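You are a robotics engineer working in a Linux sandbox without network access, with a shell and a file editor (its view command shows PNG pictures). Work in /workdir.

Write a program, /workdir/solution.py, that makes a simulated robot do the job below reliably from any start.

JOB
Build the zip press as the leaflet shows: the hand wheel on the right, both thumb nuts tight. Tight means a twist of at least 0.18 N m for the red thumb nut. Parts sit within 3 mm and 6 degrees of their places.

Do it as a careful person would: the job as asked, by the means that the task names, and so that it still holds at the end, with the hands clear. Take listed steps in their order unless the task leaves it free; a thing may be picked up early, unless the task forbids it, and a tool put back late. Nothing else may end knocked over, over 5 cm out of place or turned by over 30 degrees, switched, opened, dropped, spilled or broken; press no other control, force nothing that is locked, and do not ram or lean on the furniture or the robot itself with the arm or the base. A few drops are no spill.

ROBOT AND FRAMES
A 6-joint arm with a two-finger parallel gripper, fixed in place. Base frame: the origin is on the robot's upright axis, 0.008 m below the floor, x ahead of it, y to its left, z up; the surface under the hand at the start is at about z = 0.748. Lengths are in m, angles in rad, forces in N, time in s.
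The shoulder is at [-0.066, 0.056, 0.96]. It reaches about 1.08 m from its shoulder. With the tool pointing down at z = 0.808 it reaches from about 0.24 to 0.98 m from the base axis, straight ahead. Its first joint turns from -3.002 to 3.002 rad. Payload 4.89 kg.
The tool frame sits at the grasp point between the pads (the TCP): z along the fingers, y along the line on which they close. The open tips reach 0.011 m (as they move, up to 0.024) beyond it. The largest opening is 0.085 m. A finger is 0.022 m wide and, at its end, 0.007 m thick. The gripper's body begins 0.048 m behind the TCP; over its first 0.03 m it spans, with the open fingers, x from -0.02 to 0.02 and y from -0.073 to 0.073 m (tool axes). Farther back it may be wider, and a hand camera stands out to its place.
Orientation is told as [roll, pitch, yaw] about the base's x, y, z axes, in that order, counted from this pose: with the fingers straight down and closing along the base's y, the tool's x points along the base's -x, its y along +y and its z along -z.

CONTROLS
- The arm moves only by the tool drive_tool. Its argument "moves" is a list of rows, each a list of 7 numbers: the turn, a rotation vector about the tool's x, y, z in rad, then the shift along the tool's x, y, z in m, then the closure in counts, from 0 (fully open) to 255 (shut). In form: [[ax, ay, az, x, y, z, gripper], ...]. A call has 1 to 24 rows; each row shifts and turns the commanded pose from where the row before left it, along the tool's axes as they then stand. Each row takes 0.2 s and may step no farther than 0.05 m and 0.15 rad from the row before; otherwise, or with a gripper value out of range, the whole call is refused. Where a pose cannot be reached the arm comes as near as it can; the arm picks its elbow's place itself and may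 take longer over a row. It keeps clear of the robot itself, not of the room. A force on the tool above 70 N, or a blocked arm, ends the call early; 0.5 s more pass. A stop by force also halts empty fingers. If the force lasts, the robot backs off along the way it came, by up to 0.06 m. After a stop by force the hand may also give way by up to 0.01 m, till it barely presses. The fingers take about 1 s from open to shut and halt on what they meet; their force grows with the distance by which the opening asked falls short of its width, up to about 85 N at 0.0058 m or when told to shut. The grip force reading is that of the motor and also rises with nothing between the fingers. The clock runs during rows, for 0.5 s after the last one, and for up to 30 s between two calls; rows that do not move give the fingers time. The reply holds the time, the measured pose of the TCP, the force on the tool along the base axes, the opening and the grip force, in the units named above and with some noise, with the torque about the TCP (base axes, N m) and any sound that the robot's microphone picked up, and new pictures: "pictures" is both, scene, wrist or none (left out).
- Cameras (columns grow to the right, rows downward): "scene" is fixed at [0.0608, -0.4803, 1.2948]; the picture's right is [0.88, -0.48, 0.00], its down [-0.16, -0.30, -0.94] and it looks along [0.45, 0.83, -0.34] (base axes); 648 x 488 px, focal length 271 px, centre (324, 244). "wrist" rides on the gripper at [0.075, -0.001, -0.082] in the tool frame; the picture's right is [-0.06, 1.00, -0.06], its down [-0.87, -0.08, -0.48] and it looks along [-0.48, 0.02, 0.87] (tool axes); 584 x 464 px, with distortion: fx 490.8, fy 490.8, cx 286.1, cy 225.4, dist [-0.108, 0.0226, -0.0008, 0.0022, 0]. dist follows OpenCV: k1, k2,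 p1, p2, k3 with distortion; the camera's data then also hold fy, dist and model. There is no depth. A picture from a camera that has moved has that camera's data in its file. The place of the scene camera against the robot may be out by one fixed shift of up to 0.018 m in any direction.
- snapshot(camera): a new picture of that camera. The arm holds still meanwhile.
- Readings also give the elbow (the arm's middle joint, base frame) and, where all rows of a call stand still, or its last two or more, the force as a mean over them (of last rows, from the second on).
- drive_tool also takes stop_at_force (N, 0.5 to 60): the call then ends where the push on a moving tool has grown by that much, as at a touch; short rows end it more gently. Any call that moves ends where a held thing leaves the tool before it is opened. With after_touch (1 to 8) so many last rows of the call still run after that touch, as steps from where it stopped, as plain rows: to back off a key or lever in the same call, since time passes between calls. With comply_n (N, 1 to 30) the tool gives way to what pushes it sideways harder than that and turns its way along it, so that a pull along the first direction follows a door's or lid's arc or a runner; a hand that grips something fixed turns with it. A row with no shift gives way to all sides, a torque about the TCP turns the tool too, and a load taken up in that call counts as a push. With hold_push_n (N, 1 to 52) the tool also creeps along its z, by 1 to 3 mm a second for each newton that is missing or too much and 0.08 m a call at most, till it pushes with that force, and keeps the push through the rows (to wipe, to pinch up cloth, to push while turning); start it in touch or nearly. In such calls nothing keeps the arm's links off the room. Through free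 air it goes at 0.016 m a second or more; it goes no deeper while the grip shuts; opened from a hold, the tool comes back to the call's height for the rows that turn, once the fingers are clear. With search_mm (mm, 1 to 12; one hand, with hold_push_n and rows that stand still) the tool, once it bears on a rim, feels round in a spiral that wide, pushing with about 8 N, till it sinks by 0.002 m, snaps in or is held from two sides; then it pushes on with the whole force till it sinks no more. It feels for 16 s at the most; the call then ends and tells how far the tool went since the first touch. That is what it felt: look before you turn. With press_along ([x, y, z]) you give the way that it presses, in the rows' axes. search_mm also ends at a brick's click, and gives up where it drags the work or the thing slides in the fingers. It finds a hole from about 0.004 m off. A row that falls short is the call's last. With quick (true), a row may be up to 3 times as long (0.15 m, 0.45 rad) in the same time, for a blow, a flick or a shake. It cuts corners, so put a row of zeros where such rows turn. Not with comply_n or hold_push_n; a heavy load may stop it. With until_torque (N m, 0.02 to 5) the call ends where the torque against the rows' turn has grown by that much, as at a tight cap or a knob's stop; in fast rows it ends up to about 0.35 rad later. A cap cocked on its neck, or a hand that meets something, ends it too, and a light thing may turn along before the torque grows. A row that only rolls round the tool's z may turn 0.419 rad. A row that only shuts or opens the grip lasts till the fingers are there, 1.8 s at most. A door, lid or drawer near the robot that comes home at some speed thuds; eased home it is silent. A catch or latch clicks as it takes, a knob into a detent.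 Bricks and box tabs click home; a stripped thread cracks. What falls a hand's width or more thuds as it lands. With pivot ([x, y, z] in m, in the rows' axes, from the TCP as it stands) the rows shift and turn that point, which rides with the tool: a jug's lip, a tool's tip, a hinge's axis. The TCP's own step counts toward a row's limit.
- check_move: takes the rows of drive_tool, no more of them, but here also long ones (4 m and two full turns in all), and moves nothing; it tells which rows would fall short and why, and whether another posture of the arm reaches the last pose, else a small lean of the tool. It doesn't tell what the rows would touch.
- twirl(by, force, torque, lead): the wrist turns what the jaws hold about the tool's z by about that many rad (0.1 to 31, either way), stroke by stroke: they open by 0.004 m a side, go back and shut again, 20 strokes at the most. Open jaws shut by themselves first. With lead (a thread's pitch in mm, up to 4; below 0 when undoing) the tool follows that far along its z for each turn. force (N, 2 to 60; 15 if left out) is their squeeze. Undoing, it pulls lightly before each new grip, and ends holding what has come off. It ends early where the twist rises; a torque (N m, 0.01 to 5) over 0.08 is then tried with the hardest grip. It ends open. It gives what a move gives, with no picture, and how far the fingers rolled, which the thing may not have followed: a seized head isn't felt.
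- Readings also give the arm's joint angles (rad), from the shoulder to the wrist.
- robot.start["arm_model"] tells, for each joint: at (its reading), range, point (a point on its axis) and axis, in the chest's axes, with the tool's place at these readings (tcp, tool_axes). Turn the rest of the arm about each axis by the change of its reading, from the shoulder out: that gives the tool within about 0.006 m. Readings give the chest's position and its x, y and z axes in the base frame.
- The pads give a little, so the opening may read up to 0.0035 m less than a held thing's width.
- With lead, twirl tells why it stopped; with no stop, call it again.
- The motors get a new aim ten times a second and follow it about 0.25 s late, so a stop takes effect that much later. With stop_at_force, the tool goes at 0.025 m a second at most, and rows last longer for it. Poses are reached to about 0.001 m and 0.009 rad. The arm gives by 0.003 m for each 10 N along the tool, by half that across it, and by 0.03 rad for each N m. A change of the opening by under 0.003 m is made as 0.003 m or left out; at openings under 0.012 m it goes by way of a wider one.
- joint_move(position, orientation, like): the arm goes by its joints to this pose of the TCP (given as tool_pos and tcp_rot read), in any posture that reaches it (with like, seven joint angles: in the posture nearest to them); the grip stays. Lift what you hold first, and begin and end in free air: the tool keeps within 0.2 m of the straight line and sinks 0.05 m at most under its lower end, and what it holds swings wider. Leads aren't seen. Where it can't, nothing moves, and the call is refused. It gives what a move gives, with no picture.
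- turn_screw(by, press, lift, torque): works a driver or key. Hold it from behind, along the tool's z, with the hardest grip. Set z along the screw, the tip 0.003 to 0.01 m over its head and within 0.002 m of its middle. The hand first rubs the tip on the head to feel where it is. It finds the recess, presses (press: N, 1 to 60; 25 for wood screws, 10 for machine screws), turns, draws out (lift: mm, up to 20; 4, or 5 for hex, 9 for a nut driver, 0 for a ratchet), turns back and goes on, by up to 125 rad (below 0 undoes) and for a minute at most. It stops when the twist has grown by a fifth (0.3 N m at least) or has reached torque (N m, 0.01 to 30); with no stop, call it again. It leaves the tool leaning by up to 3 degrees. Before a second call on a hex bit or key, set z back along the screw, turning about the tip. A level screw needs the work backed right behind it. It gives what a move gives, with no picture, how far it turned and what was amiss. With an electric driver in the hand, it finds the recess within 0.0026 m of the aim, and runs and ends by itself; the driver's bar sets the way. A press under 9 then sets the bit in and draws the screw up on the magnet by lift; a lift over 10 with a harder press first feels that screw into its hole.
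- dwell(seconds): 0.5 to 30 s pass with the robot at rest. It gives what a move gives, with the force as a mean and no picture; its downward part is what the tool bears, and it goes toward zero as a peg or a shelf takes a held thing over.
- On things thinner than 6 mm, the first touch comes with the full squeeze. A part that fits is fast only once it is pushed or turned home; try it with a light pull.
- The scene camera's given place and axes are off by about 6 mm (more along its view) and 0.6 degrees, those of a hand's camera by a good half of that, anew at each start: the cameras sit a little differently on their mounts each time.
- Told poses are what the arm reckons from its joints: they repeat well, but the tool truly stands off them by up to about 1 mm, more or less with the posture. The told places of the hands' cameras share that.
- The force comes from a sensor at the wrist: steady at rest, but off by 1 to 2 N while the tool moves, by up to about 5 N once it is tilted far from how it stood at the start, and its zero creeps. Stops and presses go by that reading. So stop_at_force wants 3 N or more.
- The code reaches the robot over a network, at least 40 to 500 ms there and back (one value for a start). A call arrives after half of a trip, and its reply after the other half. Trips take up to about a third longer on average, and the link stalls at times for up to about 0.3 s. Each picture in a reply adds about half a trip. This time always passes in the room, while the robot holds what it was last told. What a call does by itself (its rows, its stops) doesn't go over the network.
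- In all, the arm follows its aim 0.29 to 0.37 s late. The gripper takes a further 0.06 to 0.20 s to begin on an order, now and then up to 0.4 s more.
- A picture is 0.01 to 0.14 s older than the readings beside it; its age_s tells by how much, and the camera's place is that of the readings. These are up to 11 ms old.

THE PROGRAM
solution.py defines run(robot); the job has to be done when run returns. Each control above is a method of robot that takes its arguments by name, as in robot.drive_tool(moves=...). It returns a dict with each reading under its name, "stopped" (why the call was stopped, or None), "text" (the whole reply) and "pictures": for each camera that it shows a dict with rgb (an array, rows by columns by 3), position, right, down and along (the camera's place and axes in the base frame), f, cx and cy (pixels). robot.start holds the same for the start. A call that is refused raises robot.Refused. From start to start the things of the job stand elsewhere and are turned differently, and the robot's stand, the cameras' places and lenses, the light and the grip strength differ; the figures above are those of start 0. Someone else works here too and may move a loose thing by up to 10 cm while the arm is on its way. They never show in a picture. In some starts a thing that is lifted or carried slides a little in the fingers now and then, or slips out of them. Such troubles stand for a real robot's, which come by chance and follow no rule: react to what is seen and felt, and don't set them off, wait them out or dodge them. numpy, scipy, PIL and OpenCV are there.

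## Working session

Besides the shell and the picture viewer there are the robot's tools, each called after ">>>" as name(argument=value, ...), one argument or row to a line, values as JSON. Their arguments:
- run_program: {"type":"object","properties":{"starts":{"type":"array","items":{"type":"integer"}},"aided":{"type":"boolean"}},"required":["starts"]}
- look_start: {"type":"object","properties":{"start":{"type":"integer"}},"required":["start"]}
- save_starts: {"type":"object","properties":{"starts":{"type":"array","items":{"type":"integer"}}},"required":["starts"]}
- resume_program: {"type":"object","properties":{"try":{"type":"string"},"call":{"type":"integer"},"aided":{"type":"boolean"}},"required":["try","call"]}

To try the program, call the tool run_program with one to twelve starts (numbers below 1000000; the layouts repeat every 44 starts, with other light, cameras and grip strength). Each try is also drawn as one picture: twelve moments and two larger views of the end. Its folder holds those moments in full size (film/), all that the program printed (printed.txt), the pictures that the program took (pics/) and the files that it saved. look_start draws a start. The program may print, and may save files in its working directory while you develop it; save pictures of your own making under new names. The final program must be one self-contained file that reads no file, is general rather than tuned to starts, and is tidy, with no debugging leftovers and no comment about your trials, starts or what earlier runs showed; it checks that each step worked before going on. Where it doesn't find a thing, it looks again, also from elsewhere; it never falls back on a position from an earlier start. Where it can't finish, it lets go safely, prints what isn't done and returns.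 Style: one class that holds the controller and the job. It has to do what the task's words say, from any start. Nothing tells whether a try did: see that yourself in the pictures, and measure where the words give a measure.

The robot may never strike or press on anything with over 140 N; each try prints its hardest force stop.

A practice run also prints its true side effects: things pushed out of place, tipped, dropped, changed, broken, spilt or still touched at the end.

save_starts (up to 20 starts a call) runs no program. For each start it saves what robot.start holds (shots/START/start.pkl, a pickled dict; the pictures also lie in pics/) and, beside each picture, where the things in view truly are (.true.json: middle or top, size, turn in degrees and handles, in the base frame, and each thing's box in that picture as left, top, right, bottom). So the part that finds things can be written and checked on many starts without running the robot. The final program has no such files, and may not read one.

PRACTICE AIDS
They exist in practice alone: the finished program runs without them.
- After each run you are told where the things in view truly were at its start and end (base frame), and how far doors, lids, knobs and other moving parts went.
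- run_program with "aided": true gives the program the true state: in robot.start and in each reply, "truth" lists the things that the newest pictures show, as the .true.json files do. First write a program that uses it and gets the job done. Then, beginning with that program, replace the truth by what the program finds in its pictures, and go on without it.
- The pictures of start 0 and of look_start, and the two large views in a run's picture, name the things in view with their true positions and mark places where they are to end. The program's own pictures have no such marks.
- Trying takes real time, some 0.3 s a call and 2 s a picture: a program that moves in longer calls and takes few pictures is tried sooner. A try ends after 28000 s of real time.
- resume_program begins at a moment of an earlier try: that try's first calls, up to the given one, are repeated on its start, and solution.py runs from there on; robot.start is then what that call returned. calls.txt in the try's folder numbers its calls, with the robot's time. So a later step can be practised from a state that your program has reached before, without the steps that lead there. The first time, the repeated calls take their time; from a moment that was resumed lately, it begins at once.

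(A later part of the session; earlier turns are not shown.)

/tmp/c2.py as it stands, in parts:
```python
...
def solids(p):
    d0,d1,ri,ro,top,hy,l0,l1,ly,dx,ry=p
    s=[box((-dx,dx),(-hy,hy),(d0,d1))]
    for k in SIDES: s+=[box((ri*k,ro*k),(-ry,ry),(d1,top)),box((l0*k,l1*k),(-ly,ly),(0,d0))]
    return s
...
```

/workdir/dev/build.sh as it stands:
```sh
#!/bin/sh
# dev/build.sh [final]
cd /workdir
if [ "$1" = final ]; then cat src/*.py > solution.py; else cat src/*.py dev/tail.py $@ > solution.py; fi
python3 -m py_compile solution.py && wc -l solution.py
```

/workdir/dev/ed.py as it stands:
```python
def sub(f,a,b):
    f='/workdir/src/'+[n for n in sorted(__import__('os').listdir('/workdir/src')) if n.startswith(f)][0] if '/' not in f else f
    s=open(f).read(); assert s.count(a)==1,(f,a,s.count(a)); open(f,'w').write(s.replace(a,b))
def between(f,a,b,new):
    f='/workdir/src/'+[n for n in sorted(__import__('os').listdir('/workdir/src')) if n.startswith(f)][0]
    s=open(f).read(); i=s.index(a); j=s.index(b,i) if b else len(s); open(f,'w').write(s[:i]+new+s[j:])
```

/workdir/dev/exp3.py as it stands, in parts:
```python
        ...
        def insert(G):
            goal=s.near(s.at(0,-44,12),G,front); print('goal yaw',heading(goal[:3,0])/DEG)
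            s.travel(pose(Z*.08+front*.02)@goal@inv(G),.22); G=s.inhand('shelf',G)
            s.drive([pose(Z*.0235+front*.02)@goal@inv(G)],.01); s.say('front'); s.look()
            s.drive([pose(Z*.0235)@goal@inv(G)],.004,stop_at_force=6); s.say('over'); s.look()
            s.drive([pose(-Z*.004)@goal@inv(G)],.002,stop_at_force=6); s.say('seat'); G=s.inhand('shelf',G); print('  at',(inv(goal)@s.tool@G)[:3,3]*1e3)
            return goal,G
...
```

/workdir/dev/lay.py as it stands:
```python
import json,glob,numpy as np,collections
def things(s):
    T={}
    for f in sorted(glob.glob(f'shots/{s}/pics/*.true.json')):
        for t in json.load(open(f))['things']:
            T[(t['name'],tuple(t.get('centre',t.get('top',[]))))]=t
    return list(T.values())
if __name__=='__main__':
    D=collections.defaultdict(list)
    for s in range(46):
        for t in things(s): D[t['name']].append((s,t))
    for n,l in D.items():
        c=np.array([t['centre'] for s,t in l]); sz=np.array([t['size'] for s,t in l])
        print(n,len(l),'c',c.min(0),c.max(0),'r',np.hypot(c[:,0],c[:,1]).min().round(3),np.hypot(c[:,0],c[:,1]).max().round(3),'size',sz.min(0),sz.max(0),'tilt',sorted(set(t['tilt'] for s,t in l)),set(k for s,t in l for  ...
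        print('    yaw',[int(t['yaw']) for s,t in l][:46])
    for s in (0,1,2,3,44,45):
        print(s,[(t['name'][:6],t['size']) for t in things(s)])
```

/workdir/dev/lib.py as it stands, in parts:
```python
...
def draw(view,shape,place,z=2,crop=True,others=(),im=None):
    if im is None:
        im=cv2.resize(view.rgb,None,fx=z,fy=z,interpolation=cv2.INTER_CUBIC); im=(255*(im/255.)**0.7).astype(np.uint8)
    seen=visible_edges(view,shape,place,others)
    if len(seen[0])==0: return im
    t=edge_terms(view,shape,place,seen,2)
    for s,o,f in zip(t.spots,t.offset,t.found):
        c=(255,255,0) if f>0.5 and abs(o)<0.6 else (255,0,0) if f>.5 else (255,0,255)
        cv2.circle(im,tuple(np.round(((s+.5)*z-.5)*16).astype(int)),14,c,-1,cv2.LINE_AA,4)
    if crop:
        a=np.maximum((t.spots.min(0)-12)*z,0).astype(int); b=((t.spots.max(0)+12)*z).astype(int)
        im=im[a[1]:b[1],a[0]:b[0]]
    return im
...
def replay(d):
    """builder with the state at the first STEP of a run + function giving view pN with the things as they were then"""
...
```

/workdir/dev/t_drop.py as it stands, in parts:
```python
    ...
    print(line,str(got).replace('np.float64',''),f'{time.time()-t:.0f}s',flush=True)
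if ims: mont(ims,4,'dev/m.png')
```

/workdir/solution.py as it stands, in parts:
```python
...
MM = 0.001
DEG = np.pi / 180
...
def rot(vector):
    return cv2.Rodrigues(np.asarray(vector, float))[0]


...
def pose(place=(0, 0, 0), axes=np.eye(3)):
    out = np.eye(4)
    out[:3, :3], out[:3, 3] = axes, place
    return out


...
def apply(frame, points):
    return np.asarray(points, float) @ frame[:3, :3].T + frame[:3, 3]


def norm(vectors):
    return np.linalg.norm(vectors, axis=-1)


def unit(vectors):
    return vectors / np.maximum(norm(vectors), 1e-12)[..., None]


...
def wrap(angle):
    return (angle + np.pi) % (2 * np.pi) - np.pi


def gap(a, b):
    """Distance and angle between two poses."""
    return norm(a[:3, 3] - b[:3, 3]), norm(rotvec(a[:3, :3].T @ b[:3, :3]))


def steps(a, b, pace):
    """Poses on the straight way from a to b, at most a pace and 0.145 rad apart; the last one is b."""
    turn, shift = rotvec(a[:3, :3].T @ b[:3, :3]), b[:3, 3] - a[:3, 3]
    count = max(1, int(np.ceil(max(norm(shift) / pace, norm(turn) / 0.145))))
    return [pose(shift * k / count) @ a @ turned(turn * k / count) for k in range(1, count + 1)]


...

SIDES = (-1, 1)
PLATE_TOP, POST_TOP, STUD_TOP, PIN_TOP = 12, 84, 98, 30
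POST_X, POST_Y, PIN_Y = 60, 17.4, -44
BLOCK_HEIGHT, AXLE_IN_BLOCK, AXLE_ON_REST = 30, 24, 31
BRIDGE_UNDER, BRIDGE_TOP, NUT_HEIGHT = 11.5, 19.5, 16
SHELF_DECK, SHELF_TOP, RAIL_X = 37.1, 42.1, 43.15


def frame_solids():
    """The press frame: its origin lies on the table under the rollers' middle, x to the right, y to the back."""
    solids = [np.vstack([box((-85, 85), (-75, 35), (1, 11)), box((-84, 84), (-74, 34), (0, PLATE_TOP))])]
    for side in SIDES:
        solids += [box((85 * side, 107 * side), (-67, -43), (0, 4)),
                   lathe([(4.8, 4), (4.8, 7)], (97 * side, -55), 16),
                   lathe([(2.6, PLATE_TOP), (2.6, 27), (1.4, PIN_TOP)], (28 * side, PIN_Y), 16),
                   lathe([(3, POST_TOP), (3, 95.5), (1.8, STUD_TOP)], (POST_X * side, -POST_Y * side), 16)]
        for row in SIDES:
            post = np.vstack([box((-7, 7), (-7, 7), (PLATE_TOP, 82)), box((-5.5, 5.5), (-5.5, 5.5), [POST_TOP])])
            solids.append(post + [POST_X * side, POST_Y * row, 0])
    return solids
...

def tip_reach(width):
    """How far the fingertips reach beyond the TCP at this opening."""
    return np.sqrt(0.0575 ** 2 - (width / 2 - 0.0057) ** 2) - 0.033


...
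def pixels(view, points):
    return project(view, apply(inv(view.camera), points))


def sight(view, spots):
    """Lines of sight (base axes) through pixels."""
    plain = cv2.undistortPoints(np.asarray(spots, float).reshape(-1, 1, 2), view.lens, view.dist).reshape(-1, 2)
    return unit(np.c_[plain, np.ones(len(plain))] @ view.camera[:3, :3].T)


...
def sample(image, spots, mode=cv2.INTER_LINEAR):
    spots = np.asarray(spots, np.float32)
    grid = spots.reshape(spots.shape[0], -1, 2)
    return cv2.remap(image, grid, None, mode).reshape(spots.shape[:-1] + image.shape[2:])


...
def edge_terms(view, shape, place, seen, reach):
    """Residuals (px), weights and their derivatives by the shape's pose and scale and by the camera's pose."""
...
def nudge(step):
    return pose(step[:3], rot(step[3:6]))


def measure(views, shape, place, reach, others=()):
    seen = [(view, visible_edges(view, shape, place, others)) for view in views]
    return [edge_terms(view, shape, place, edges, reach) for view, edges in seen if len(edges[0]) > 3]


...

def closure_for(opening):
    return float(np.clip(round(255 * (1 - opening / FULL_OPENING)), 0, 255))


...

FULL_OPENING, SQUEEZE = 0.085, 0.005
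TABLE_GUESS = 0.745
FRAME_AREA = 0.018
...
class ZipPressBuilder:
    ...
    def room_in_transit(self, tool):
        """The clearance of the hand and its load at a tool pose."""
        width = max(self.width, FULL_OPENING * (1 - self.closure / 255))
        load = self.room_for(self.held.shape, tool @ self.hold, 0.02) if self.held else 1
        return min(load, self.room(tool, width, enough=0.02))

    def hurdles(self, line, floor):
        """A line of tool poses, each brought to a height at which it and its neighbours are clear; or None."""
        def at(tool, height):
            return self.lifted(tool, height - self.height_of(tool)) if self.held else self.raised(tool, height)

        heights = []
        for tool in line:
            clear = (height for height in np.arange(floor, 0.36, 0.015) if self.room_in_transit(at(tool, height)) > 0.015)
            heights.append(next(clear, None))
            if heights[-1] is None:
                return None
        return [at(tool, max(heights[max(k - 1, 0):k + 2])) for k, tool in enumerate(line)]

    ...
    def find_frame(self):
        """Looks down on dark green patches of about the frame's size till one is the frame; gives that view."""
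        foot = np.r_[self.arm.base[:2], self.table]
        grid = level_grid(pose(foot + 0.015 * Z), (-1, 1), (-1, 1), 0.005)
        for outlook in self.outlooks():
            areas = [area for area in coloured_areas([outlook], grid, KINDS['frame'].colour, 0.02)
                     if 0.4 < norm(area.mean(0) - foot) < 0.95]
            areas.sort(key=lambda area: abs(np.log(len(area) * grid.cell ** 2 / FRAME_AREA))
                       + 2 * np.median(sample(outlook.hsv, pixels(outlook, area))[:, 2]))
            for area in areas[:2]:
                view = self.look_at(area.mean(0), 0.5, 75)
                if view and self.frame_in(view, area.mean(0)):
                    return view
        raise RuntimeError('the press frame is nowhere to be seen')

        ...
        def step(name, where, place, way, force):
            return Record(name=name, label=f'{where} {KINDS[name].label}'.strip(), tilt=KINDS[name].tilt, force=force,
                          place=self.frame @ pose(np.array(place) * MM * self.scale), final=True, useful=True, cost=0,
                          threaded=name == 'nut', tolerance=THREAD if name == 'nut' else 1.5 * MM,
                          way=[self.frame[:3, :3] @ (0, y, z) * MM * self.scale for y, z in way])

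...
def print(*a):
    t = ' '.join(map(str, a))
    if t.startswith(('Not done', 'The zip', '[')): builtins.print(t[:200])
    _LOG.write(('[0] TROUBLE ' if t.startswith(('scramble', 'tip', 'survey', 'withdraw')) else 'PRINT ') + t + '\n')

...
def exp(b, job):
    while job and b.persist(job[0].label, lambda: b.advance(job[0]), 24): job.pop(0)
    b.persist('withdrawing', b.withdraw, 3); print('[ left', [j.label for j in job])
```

```bash
cd /workdir && sed -n '1,/^def make_shape/p' src/a_geom.py; cat src/c_vision.py src/d_detect.py
```

```text
"""Builds the zip press: two blocks, the drive roller, two blocks, the rubber roller, the bridge, two nuts, the shelf.

The wrist camera is calibrated on the press frame, and every thing is found by fitting its edges to pictures. Each
grasp and path is checked against what was found. A part that can't go straight to its place, because it lies out of
easy reach, on its side or in the way, is first put down on a free spot.
"""
from contextlib import contextmanager
from functools import lru_cache
from itertools import islice, product
from types import SimpleNamespace as Record

import cv2
import numpy as np
from scipy.spatial import ConvexHull
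from scipy.spatial.transform import Rotation

MM = 0.001
DEG = np.pi / 180
X, Y, Z = np.eye(3)
DOWN = np.diag([-1.0, 1.0, -1.0])


# ---------------------------------------------------------------- poses (4 x 4 matrices)

def rot(vector):
    return cv2.Rodrigues(np.asarray(vector, float))[0]


def rotvec(matrix):
    return Rotation.from_matrix(matrix).as_rotvec()


def pose(place=(0, 0, 0), axes=np.eye(3)):
    out = np.eye(4)
    out[:3, :3], out[:3, 3] = axes, place
    return out


def turned(vector):
    return pose(axes=rot(vector))


def inv(frame):
    return pose(-frame[:3, :3].T @ frame[:3, 3], frame[:3, :3].T)


def apply(frame, points):
    return np.asarray(points, float) @ frame[:3, :3].T + frame[:3, 3]


def norm(vectors):
    return np.linalg.norm(vectors, axis=-1)


def unit(vectors):
    return vectors / np.maximum(norm(vectors), 1e-12)[..., None]


def heading(vector):
    return np.arctan2(vector[1], vector[0])


def flat(angle):
    return np.array([np.cos(angle), np.sin(angle), 0.0])


def wrap(angle):
    return (angle + np.pi) % (2 * np.pi) - np.pi


def gap(a, b):
    """Distance and angle between two poses."""
    return norm(a[:3, 3] - b[:3, 3]), norm(rotvec(a[:3, :3].T @ b[:3, :3]))


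def steps(a, b, pace):
    """Poses on the straight way from a to b, at most a pace and 0.145 rad apart; the last one is b."""
    turn, shift = rotvec(a[:3, :3].T @ b[:3, :3]), b[:3, 3] - a[:3, 3]
    count = max(1, int(np.ceil(max(norm(shift) / pace, norm(turn) / 0.145))))
    return [pose(shift * k / count) @ a @ turned(turn * k / count) for k in range(1, count + 1)]


def angle_between(a, b):
    return np.arccos(np.clip(unit(a) @ unit(b), -1, 1))


# ---------------------------------------------------------------- shapes: unions of convex solids, in mm

def box(xs, ys, zs):
    return np.array([[x, y, z] for x in xs for y in ys for z in zs], float)


def lathe(profile, at=(0, 0), sides=32):
    """A solid of revolution about an upright axis, from (radius, height) pairs."""
    angles = (np.arange(sides) + 0.5) * 2 * np.pi / sides
    return np.array([[at[0] + r * np.cos(a), at[1] + r * np.sin(a), h] for r, h in profile for a in angles])


def spindle(profile, sides=32):
    """A solid of revolution about x."""
    return lathe(profile, sides=sides)[:, [2, 0, 1]]


def make_body(solids):
    """Convex solids (given in mm) with their face planes, in m."""
    solids = [np.asarray(solid, float) * MM for solid in solids]
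    return Record(solids=solids, planes=[np.unique(ConvexHull(s).equations.round(7), axis=0) for s in solids])


def distance(body, points):
    """How far points lie outside a body at the least; below 0 inside."""
    return np.min([(points @ p[:, :3].T + p[:, 3]).max(-1) for p in body.planes], axis=0)


def make_shape(solids, step):


# ---------------------------------------------------------------- cameras

def told_camera(picture):
    left, _, right = np.linalg.svd(np.c_[picture['right'], picture['down'], picture['along']])
    return pose(picture['position'], left @ right)


def make_view(picture):
    """A picture made ready for measuring. In hsv, its commonest colour, the table's, is a grey of brightness 1."""
    image = cv2.GaussianBlur(np.asarray(picture['rgb'], np.float32), (0, 0), 0.7)
    inside = np.pad(np.ones(np.subtract(image.shape[:2], 10), np.uint8), 5)
    lens = np.array([[picture['f'], 0, picture['cx']], [0, picture.get('fy', picture['f']), picture['cy']], [0, 0, 1]])
    colours = image[:image.shape[0] * 2 // 3:4, ::4].reshape(-1, 3)
    pale = colours.min(1) / (colours.max(1) + 1)
    grey = np.median(colours[pale >= min(0.62, np.quantile(pale, 0.8))], axis=0) + 1
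    return Record(image=image, hsv=cv2.cvtColor(image / grey, cv2.COLOR_RGB2HSV), lens=lens,
                  dist=np.array(picture.get('dist', np.zeros(5)), float), told=told_camera(picture),
                  camera=told_camera(picture), inside=inside, clear=inside,
                  grain=max(0.5, float(np.median(norm(np.diff(image[::4], axis=1))))))


def project(view, points):
    """Pixels of points that are given in the camera's frame."""
    depth = np.maximum(points[..., 2], 1e-3)
    x, y = points[..., 0] / depth, points[..., 1] / depth
    k1, k2, p1, p2, k3 = view.dist
    r2 = np.minimum(x * x + y * y, 1.5)
    radial = 1 + r2 * (k1 + r2 * (k2 + r2 * k3))
    a, b = np.clip(x, -1.2, 1.2), np.clip(y, -1.2, 1.2)
    u = x * radial + 2 * p1 * a * b + p2 * (r2 + 2 * a * a)
    v = y * radial + 2 * p2 * a * b + p1 * (r2 + 2 * b * b)
    return np.stack([view.lens[0, 0] * u + view.lens[0, 2], view.lens[1, 1] * v + view.lens[1, 2]], -1)


def pixels(view, points):
    return project(view, apply(inv(view.camera), points))


def sight(view, spots):
    """Lines of sight (base axes) through pixels."""
    plain = cv2.undistortPoints(np.asarray(spots, float).reshape(-1, 1, 2), view.lens, view.dist).reshape(-1, 2)
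    return unit(np.c_[plain, np.ones(len(plain))] @ view.camera[:3, :3].T)


def at_height(view, spots, height):
    ways, eye = sight(view, spots), view.camera[:3, 3]
    return eye + ways * ((height - eye[2]) / np.minimum(ways[:, 2:], -1e-3))


def sample(image, spots, mode=cv2.INTER_LINEAR):
    spots = np.asarray(spots, np.float32)
    grid = spots.reshape(spots.shape[0], -1, 2)
    return cv2.remap(image, grid, None, mode).reshape(spots.shape[:-1] + image.shape[2:])


def shadowed(shape, points, eye):
    """Which points the shape hides from the eye (all in the shape's frame)."""
    ways = eye - points
    starts = points + unit(ways) * 0.3 * MM
    hidden = np.zeros(len(points), bool)
    for planes in shape.planes:
        height = starts @ planes[:, :3].T + planes[:, 3] + 0.02 * MM
        slope = ways @ planes[:, :3].T
        slope[np.abs(slope) < 1e-12] = 1e-12
        cross = -height / slope
        hidden |= np.where(slope < 0, cross, 0).max(1).clip(0) < np.where(slope > 0, cross, 1).min(1).clip(max=1)
    return hidden


def in_sight(eye, points, others):
    """Which points none of the others, (shape, pose) pairs, hides from the eye."""
    free = np.ones(len(points), bool)
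    for shape, place in others:
        free[free] = ~shadowed(shape, apply(inv(place), points[free]), apply(inv(place), eye))
    return free


def in_view(view, points, others=()):
    free = in_sight(view.camera[:3, 3], points, others)
    if free.any():
        free &= sample(view.clear, pixels(view, points), cv2.INTER_NEAREST) > 0
    return free


def outline(view, solids, place):
    """The pixels that solids cover."""
    mask = np.zeros(view.clear.shape, np.uint8)
    to_camera = inv(view.camera) @ place
    for solid in solids:
        spots = project(view, apply(to_camera, solid)).clip(-4000, 4000)
        cv2.fillConvexPoly(mask, cv2.convexHull(np.round(spots * 16).astype(np.int32)), 1, shift=4)
    return mask


# ---------------------------------------------------------------- fitting a shape's edges to pictures

def edges_facing(shape, eye):
    """Indices of the edge points that an eye sees, and for all points whether they lie on the silhouette."""
    ways = eye - shape.points
    front1, front2 = (ways * shape.n1).sum(1) > 0, (ways * shape.n2).sum(1) > 0
    index = np.flatnonzero((front1 != front2) | (front1 & shape.sharp))
    return index[~shadowed(shape, shape.points[index], eye)], front1 != front2


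def visible_edges(view, shape, place, others=()):
    index, rim = edges_facing(shape, apply(inv(place), view.camera[:3, 3]))
    index = index[in_view(view, apply(place, shape.points[index]), others)]
    return index, rim[index]


def edge_offsets(view, spots, normals, reach):
    """For each spot, the offset along its normal of the likeliest edge in the picture, and that edge's contrast."""
    steps = np.arange(-reach - 1.5, reach + 1.6, 0.5)
    line = spots[:, None] + steps[None, :, None] * normals[:, None]
    aside = (normals[:, ::-1] * [1, -1])[:, None]
    colour = sum(sample(view.image, line + k * aside) for k in (-1.2, 0, 1.2)) / 3
    slope = norm(colour[:, 2:] - colour[:, :-2])
    before, here, after = slope[:, :-2], slope[:, 1:-1], slope[:, 2:]
    steps = steps[2:-2]
    merit = np.sqrt(here) * ((here >= before) & (here > after)) * np.exp(-(steps / reach) ** 2)
    best = (np.arange(len(spots)), merit.argmax(1))
    bend = np.minimum(before[best] - 2 * here[best] + after[best], -1e-9)
    offset = steps[best[1]] + np.clip(0.25 * (before[best] - after[best]) / bend, -0.25, 0.25)
    return offset, here[best] * (merit[best] > 0) / view.grain


def edge_terms(view, shape, place, seen, reach):
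    """Residuals (px), weights and their derivatives by the shape's pose and scale and by the camera's pose."""
    index, rim = seen
    to_camera = inv(view.camera) @ place
    own = shape.points[index]
    points = apply(to_camera, own)
    spots = project(view, points)
    slopes = np.stack([project(view, points + 1e-6 * axis) - spots for axis in (X, Y, Z)], -1) * 1e6
    tangents = np.einsum('nij,nj->ni', slopes, shape.along[index] @ to_camera[:3, :3].T)
    normals = unit(tangents[:, ::-1] * [1, -1])
    offset, contrast = edge_offsets(view, spots, normals, reach)
    pull = np.einsum('ni,nij->nj', normals, slopes)
    own_pull = pull @ to_camera[:3, :3]
    length = np.minimum(norm(tangents) / norm(pull), 1) * np.where(rim, 1, 0.5)
    found = np.clip((contrast - 2) / 4, 0, 1)
    return Record(offset=offset, length=length, found=found, spots=spots, normals=normals,
                  weight=length * found / (1 + (offset / (0.35 * reach)) ** 2) ** 2,
                  by_pose=np.c_[own_pull, np.cross(own, own_pull), (own_pull * own).sum(1)],
                  by_camera=-np.c_[pull, np.cross(points, pull)])


def agreement(terms):
    """The share of a shape's visible edges that the pictures show where they should be."""
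    total = sum(t.length.sum() for t in terms)
    return sum((t.length * t.found * np.exp(-t.offset ** 2)).sum() for t in terms) / max(total, 10)


def evidence(terms):
    """Like agreement, but it favours the pose that accounts for more of what the pictures show."""
    return (agreement(terms) - 0.4) * sum(t.length.sum() for t in terms)


def nudge(step):
    return pose(step[:3], rot(step[3:6]))


def measure(views, shape, place, reach, others=()):
    seen = [(view, visible_edges(view, shape, place, others)) for view in views]
    return [edge_terms(view, shape, place, edges, reach) for view, edges in seen if len(edges[0]) > 3]


def fit(views, shape, place, spread, reaches, others=(), axes=np.eye(3)):
    """Moves a shape till its edges lie on those in the views; gives its pose and how well they agree.

    spread tells how far it may be off along and about the given axes; reaches, how far to look (px) in each round.
    """
    total, stiffness = np.zeros(6), np.diag(1 / np.maximum(spread, 1e-7) ** 2)
    for reach in reaches:
        seen = [(view, visible_edges(view, shape, place, others)) for view in views]
        for _ in range(2):
            basis = np.kron(np.eye(2), place[:3, :3].T @ axes)
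            normal, side = stiffness.copy(), -stiffness @ total
            for view, edges in seen:
                if len(edges[0]) > 3:
                    terms = edge_terms(view, shape, place, edges, reach)
                    slopes = terms.by_pose[:, :6] @ basis
                    normal += slopes.T @ (slopes * terms.weight[:, None])
                    side += slopes.T @ (terms.weight * terms.offset)
            step = np.linalg.solve(normal, side)
            total, place = total + step, place @ nudge(basis @ step)
    return place, agreement(measure(views, shape, place, 2, others))


# ---------------------------------------------------------------- finding things: outline and colour, seen from above

def coloured(view, colour):
    """The pixels within ranges of hue (degrees), saturation and brightness."""
    (h0, h1), (s0, s1), (v0, v1) = colour
    h, s, v = view.hsv.transpose(2, 0, 1)
    return (((h - h0) % 360 <= h1 - h0) & (s >= s0) & (s <= s1) & (v >= v0) & (v <= v1)).astype(np.uint8)


def level_grid(place, xs, ys, cell):
    """Points, a cell apart, on a level rectangle in the axes of a pose."""
    x, y = np.meshgrid(np.arange(*xs, cell), np.arange(*ys, cell))
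    return Record(points=apply(place, np.dstack([x, y, 0 * x])), axes=place[:3, :3], cell=cell)


def from_above(views, points, colour):
    """What the views show, on average, at a grid's points: the edges' direction (two layers) and a colour."""
    total, count = np.zeros((3, *points.shape[:2]), np.float32), np.zeros(points.shape[:2], np.float32)
    for view in views:
        spots = pixels(view, points)
        valid = cv2.erode(sample(view.clear, spots, cv2.INTER_NEAREST), np.ones((3, 3), np.uint8))
        image = np.log(sample(view.image, spots) + 20)
        gx, gy = cv2.Sobel(image, -1, 1, 0), cv2.Sobel(image, -1, 0, 1)
        strength = (gx * gx + gy * gy).sum(-1) + 0.1
        total += valid * np.array([(gx * gx - gy * gy).sum(-1) / strength, 2 * (gx * gy).sum(-1) / strength,
                                   sample(coloured(view, colour), spots, cv2.INTER_NEAREST)])
        count += valid
    return total / np.maximum(count, 1)


def top_outline(shape, stance):
    """The height at which a shape shows the most level edges from above, and the indices of their points."""
    index = edges_facing(shape, apply(inv(stance), 100 * Z))[0]
    index = index[np.abs(shape.along[index] @ stance[2, :3]) < 0.5]
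    heights = apply(stance, shape.points[index])[:, 2]
    together = np.abs(heights - heights[:, None]) < 6 * MM
    chosen = together[np.argmax(together.sum(1) - heights)]
    return heights[chosen].mean(), index[chosen]


def stencil(shape, tinted, index, place, cell):
    """The layers that from_above would give for a shape alone, each scaled to a sum of one."""
    half = int(norm(apply(place, np.vstack([shape.points[index], *tinted]))[:, :2]).max() / cell) + 3
    layers = np.zeros((3, 2 * half + 1, 2 * half + 1), np.float32)
    columns, rows = np.round(apply(place, shape.points[index])[:, :2] / cell + half).astype(int).T
    across = 2 * heading(place[:3, :3] @ shape.along[index].T) + np.pi
    np.add.at(layers[0], (rows, columns), np.cos(across) / len(index))
    np.add.at(layers[1], (rows, columns), np.sin(across) / len(index))
    for solid in tinted:
        corners = np.round(apply(place, solid)[:, :2] / cell + half).astype(np.int32)
        cv2.fillConvexPoly(layers[2], cv2.convexHull(corners), 1)
    layers[2] /= layers[2].sum()
    return layers


def headings(kind, shape, stance):
    """The turns about the upright that are worth telling apart."""
    step = min(6 * MM / norm(shape.points - shape.points.mean(0)).max(), 15 * DEG)
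    span = kind.span / (kind.turns if abs(stance[2, 2]) > 0.99 else 1)
    count = max(1, round(span / step))
    return (np.arange(count) - count // 2) * span / count


def candidates(views, kind, shape, stances, grid):
    """Yields, from the likeliest spot of a grid on, the poses in which a shape might lie at that spot."""
    maps, poses, groups = [], [], []
    for stance in stances:
        height, index = top_outline(shape, stance)
        layers = [cv2.GaussianBlur(layer, (0, 0), 1.5 * MM / grid.cell)
                  for layer in from_above(views, grid.points + Z * height, kind.colour)]
        middle, first = apply(stance, shape.points[index]).mean(0) * [1, 1, 0], len(poses)
        for angle in headings(kind, shape, stance):
            poses.append(turned(Z * angle) @ pose(-middle) @ stance)
            patterns = stencil(shape, shape.solids[kind.tinted], index, poses[-1], grid.cell)
            a, b, colour = (cv2.filter2D(layer, -1, pattern, borderType=cv2.BORDER_CONSTANT)
                            for layer, pattern in zip(layers, patterns))
            maps.append(((a + b + 0.1) * colour).ravel())
        groups += np.array_split(np.arange(first, len(poses)), min(4, len(poses) - first))
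    maps, points = np.array(maps), grid.points.reshape(-1, 3)
    best = maps.max(0)
    while best.max() > 0.18:
        away = norm(points - points[best.argmax()])
        near = np.flatnonzero(away < 8 * MM)
        merit = maps[:, near].max(1)
        chosen = sorted((group[merit[group].argmax()] for group in groups), key=lambda k: -merit[k])
        yield [pose(points[near[maps[k, near].argmax()]], grid.axes) @ poses[k] for k in chosen]
        best[away < 20 * MM] = 0


def inner_points(solids, place):
    """A few points well inside each solid."""
    return apply(place, np.vstack([0.7 * solid[::len(solid) // 16 * 2 + 1] + 0.3 * solid.mean(0)
                                   for solid in solids]))


def best_views(views, points, others, count):
    """The views that show points best."""
    merits = np.array([in_view(view, points, others).mean() ** 2 / norm(view.camera[:3, 3] - points[0])
                       for view in views])
    return [views[k] for k in np.argsort(-merits)[:count] if merits[k] > 0]


def colour_share(views, colour, points, others):
    """Of the points that the views show, the share that has a colour; one if they show none."""
    hits = [sample(coloured(view, colour), pixels(view, points), cv2.INTER_NEAREST)[in_view(view, points, others)]
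            for view in views]
    return (sum(map(np.sum, hits)) + 0.1) / (sum(map(len, hits)) + 0.1)


def coloured_areas(views, grid, colour, narrowest):
    """The grid points of each connected area of a colour, without what is narrower than so many metres."""
    mask = (from_above(views, grid.points, colour)[2] > 0.7).astype(np.uint8)
    size = round(narrowest / grid.cell / 2) * 2 + 1
    count, labels = cv2.connectedComponents(cv2.morphologyEx(mask, cv2.MORPH_OPEN, np.ones((size, size), np.uint8)))
    return [grid.points[labels == k] for k in range(1, count)]
```

```bash
cd /workdir && python3 - <<'E'
import sys; sys.path.insert(0,'dev')
from ed import *
between('c','def sight(','def sample(','')
between('a','def wrap(','def gap(','')
sub('c',"found=found, spots=spots, normals=normals,\n","found=found,\n")
sub('c',"""    steps = np.arange(-reach - 1.5, reach + 1.6, 0.5)
    line = spots[:, None] + steps[None, :, None] * normals[:, None]""","""    ticks = np.arange(-reach - 1.5, reach + 1.6, 0.5)
    line = spots[:, None] + ticks[None, :, None] * normals[:, None]""")
sub('c',"    steps = steps[2:-2]\n","    ticks = ticks[2:-2]\n")
sub('c',"np.exp(-(steps / reach) ** 2)","np.exp(-(ticks / reach) ** 2)")
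sub('c',"offset = steps[best[1]]","offset = ticks[best[1]]")
between('c','def nudge(','def measure(','')
sub('a','def inv(frame):','''def nudge(step):
    """The pose for a shift and a rotation vector."""
    return pose(step[:3], rot(step[3:6]))


def inv(frame):''')
between('f','\nFULL_OPENING, SQUEEZE',None,'')
sub('a',"DOWN = np.diag([-1.0, 1.0, -1.0])\n","""SIDES = (-1, 1)
DOWN = np.diag([-1.0, 1.0, -1.0])

FULL_OPENING = 0.085
SQUEEZE = 0.005                                # how far under a part's width the jaws are asked to go
LEAST_BITE = 22 * MM ** 2                      # the area on which each pad has to bear
STEEPEST_TILT = 58 * DEG                       # of the hand, from straight down
LINK_RADIUS = 0.07                             # of the forearm and the wrist
APPROACH = 0.055                               # the last, straight stretch to a part
LIFT = 0.008                                   # a load's height over the table where nothing is in its way
SAFE_HEIGHT = 0.12                             # clears every loose thing on the table
FREE_PACE, CARRYING_PACE = 0.045, 0.025        # metres a row
TABLE_GUESS = 0.745                            # serves only till the table's height is measured
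WORK_X, WORK_Y = (-0.62, 0.62), (-0.38, 0.44)  # the work area, in the press frame's axes
LIKELY, CERTAIN = 0.46, 0.66                   # how well a thing's edges have to agree with the pictures
ANY_WAY = (0.01, 0.01, 0.01, 0.3, 0.3, 0.3)    # lets a fit shift and turn a shape freely
PITCH, THREAD = 1 * MM, 6.5 * MM               # of the studs, and their length above the bridge
TIGHTENING_TORQUE = 0.3                        # N m at the wrist, well over the 0.18 that count as tight
""")
sub('b',"\n\nSIDES = (-1, 1)\n","\n\n# ---------------------------------------------------------------- nominal shapes, in mm; their true size is measured\n\n")
sub('b',"SHELF_DECK, SHELF_TOP, RAIL_X = 37.1, 42.1, 43.15\n","SHELF_DECK, SHELF_TOP, RAIL_X = 37.1, 42.1, 43.15\nFRAME_AREA = 18000\n")
sub('g',"grid.cell ** 2 / FRAME_AREA","(grid.cell / MM) ** 2 / FRAME_AREA")
between('e','\n\ndef closure_for',None,'')
sub('b','def tip_reach(width):','''# ---------------------------------------------------------------- the hand

def closure_for(opening):
    return float(np.clip(round(255 * (1 - opening / FULL_OPENING)), 0, 255))


def tip_reach(width):''')
sub('g',"""            clear = (height for height in np.arange(floor, 0.36, 0.015) if self.room_in_transit(at(tool, height)) > 0.015)
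            heights.append(next(clear, None))
""","""            heights.append(next((height for height in np.arange(floor, 0.36, 0.015)
                                 if self.room_in_transit(at(tool, height)) > 0.015), None))
""")
sub('dev/lib.py',"    t=edge_terms(view,shape,place,seen,2)\n","    t=edge_terms(view,shape,place,seen,2); t.spots=pixels(view,apply(place,shape.points[seen[0]]))\n")
E
dev/build.sh final; awk 'length>120{print FILENAME": "FNR}' solution.py; python3 - <<'E'
import re,collections
s=open('/workdir/solution.py').read(); w=collections.Counter(re.findall(r'[A-Za-z_]\w*',s))
print([n for n in re.findall(r'def (\w+)',s) if w[n]<2],[n for n in w if n.isupper() and w[n]<2])
E
python3 -m pyflakes solution.py 2>&1 | head
cat > /tmp/t5.py <<'E'
import sys; sys.path.insert(0,'dev')
from lib import *
ims=[]
for s in (69,71,73,75,77,80):
    b,view=replay(f'runs/025_start{s}'); L=[t for t in b.things if t.name=='leaflet'][0]; P=L.place.copy(); sol=L.shape.solids[0]
    w=sol[:,0].max(); top=sol[sol[:,2].argmax()]
    u,v=np.meshgrid(np.linspace(-w,w,640),np.linspace(1,0,400)); pts=apply(P,np.dstack([u,v*top[1],v*top[2]]))
    acc=np.zeros((400,640,3)); best=np.zeros((400,640))
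    for n in range(1,20):
        try: V=view(n)
        except Exception: continue
        px=pixels(V,pts); ok=(sample(V.clear,px,cv2.INTER_NEAREST)>0)&(apply(inv(V.camera),pts)[...,2]>.05)
        d=V.camera[:3,3]-pts; nrm=P[:3,:3]@unit(np.array([0,-top[2],top[1]])); q=ok*(unit(d)@nrm)/norm(d)
        m=q>best; acc[m]=sample(V.rgb,px)[m]; best=np.maximum(best,q)
    ims.append(acc.astype(np.uint8))
cv2.imwrite('dev/m.png',np.vstack([np.hstack(ims[k:k+2]) for k in (0,2,4)])[:,:,::-1])
E
python3 /tmp/t5.py
```

```text
1562 solution.py
solution.py: 854
['__init__', 'run'] ['N', 'TCP', 'COLOR_RGB2HSV', 'INTER_LINEAR', 'BORDER_CONSTANT', 'MORPH_OPEN']
python3.13: No module named pyflakesTraceback (most recent call last):
  File "<stdin>", line 42, in <module>
  File "/workdir/dev/ed.py", line 6, in between
    s=open(f).read(); i=s.index(a); j=s.index(b,i) if b else len(s); open(f,'w').write(s[:i]+new+s[j:])
                        ~~~~~~~^^^
ValueError: substring not found
```

View /workdir/dev/m.png

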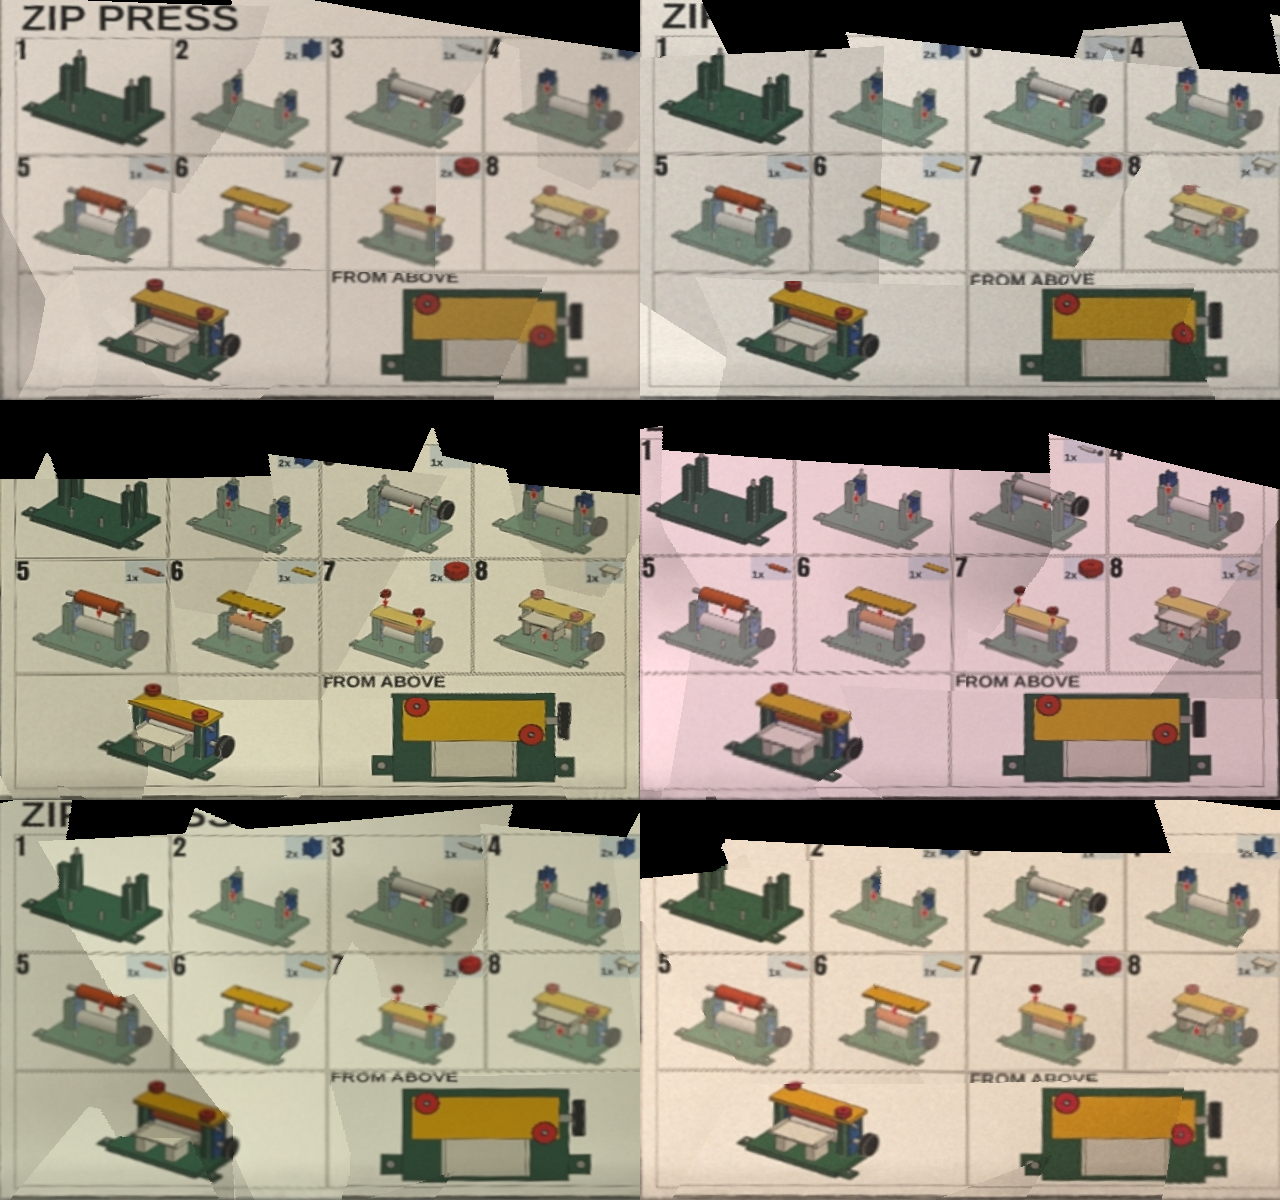

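```bash
cd /workdir && python3 - <<'E'
import sys; sys.path.insert(0,'dev')
from ed import *
between('f','def closure_for','# -----','')
sub('b','def tip_reach(width):','''# ---------------------------------------------------------------- the hand

def closure_for(opening):
    return float(np.clip(round(255 * (1 - opening / FULL_OPENING)), 0, 255))


def tip_reach(width):''')
sub('g',"""            clear = (height for height in np.arange(floor, 0.36, 0.015) if self.room_in_transit(at(tool, height)) > 0.015)
            heights.append(next(clear, None))
""","""            heights.append(next((height for height in np.arange(floor, 0.36, 0.015)
                                 if self.room_in_transit(at(tool, height)) > 0.015), None))
""")
sub('dev/lib.py',"    t=edge_terms(view,shape,place,seen,2)\n","    t=edge_terms(view,shape,place,seen,2); t.spots=pixels(view,apply(place,shape.points[seen[0]]))\n")
E
dev/build.sh final; awk 'length>120{print FILENAME": "FNR}' solution.py; python3 dev/t_plan.py 5; dev/build.sh
```

```text
1564 solution.py
The zip press is built.
5  blo(0,0.1,10) blo(0,0.2,10) sil(0,0.2,10) blo(0,0.1,10) blo(0,0.3,10) ora(0,0.4,10) bri(0,1.1,10) nut(0,0.2,10) nut(0,0.2,10) she(0,0.1,10) sim 281 cpu 35
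1636 solution.py
```

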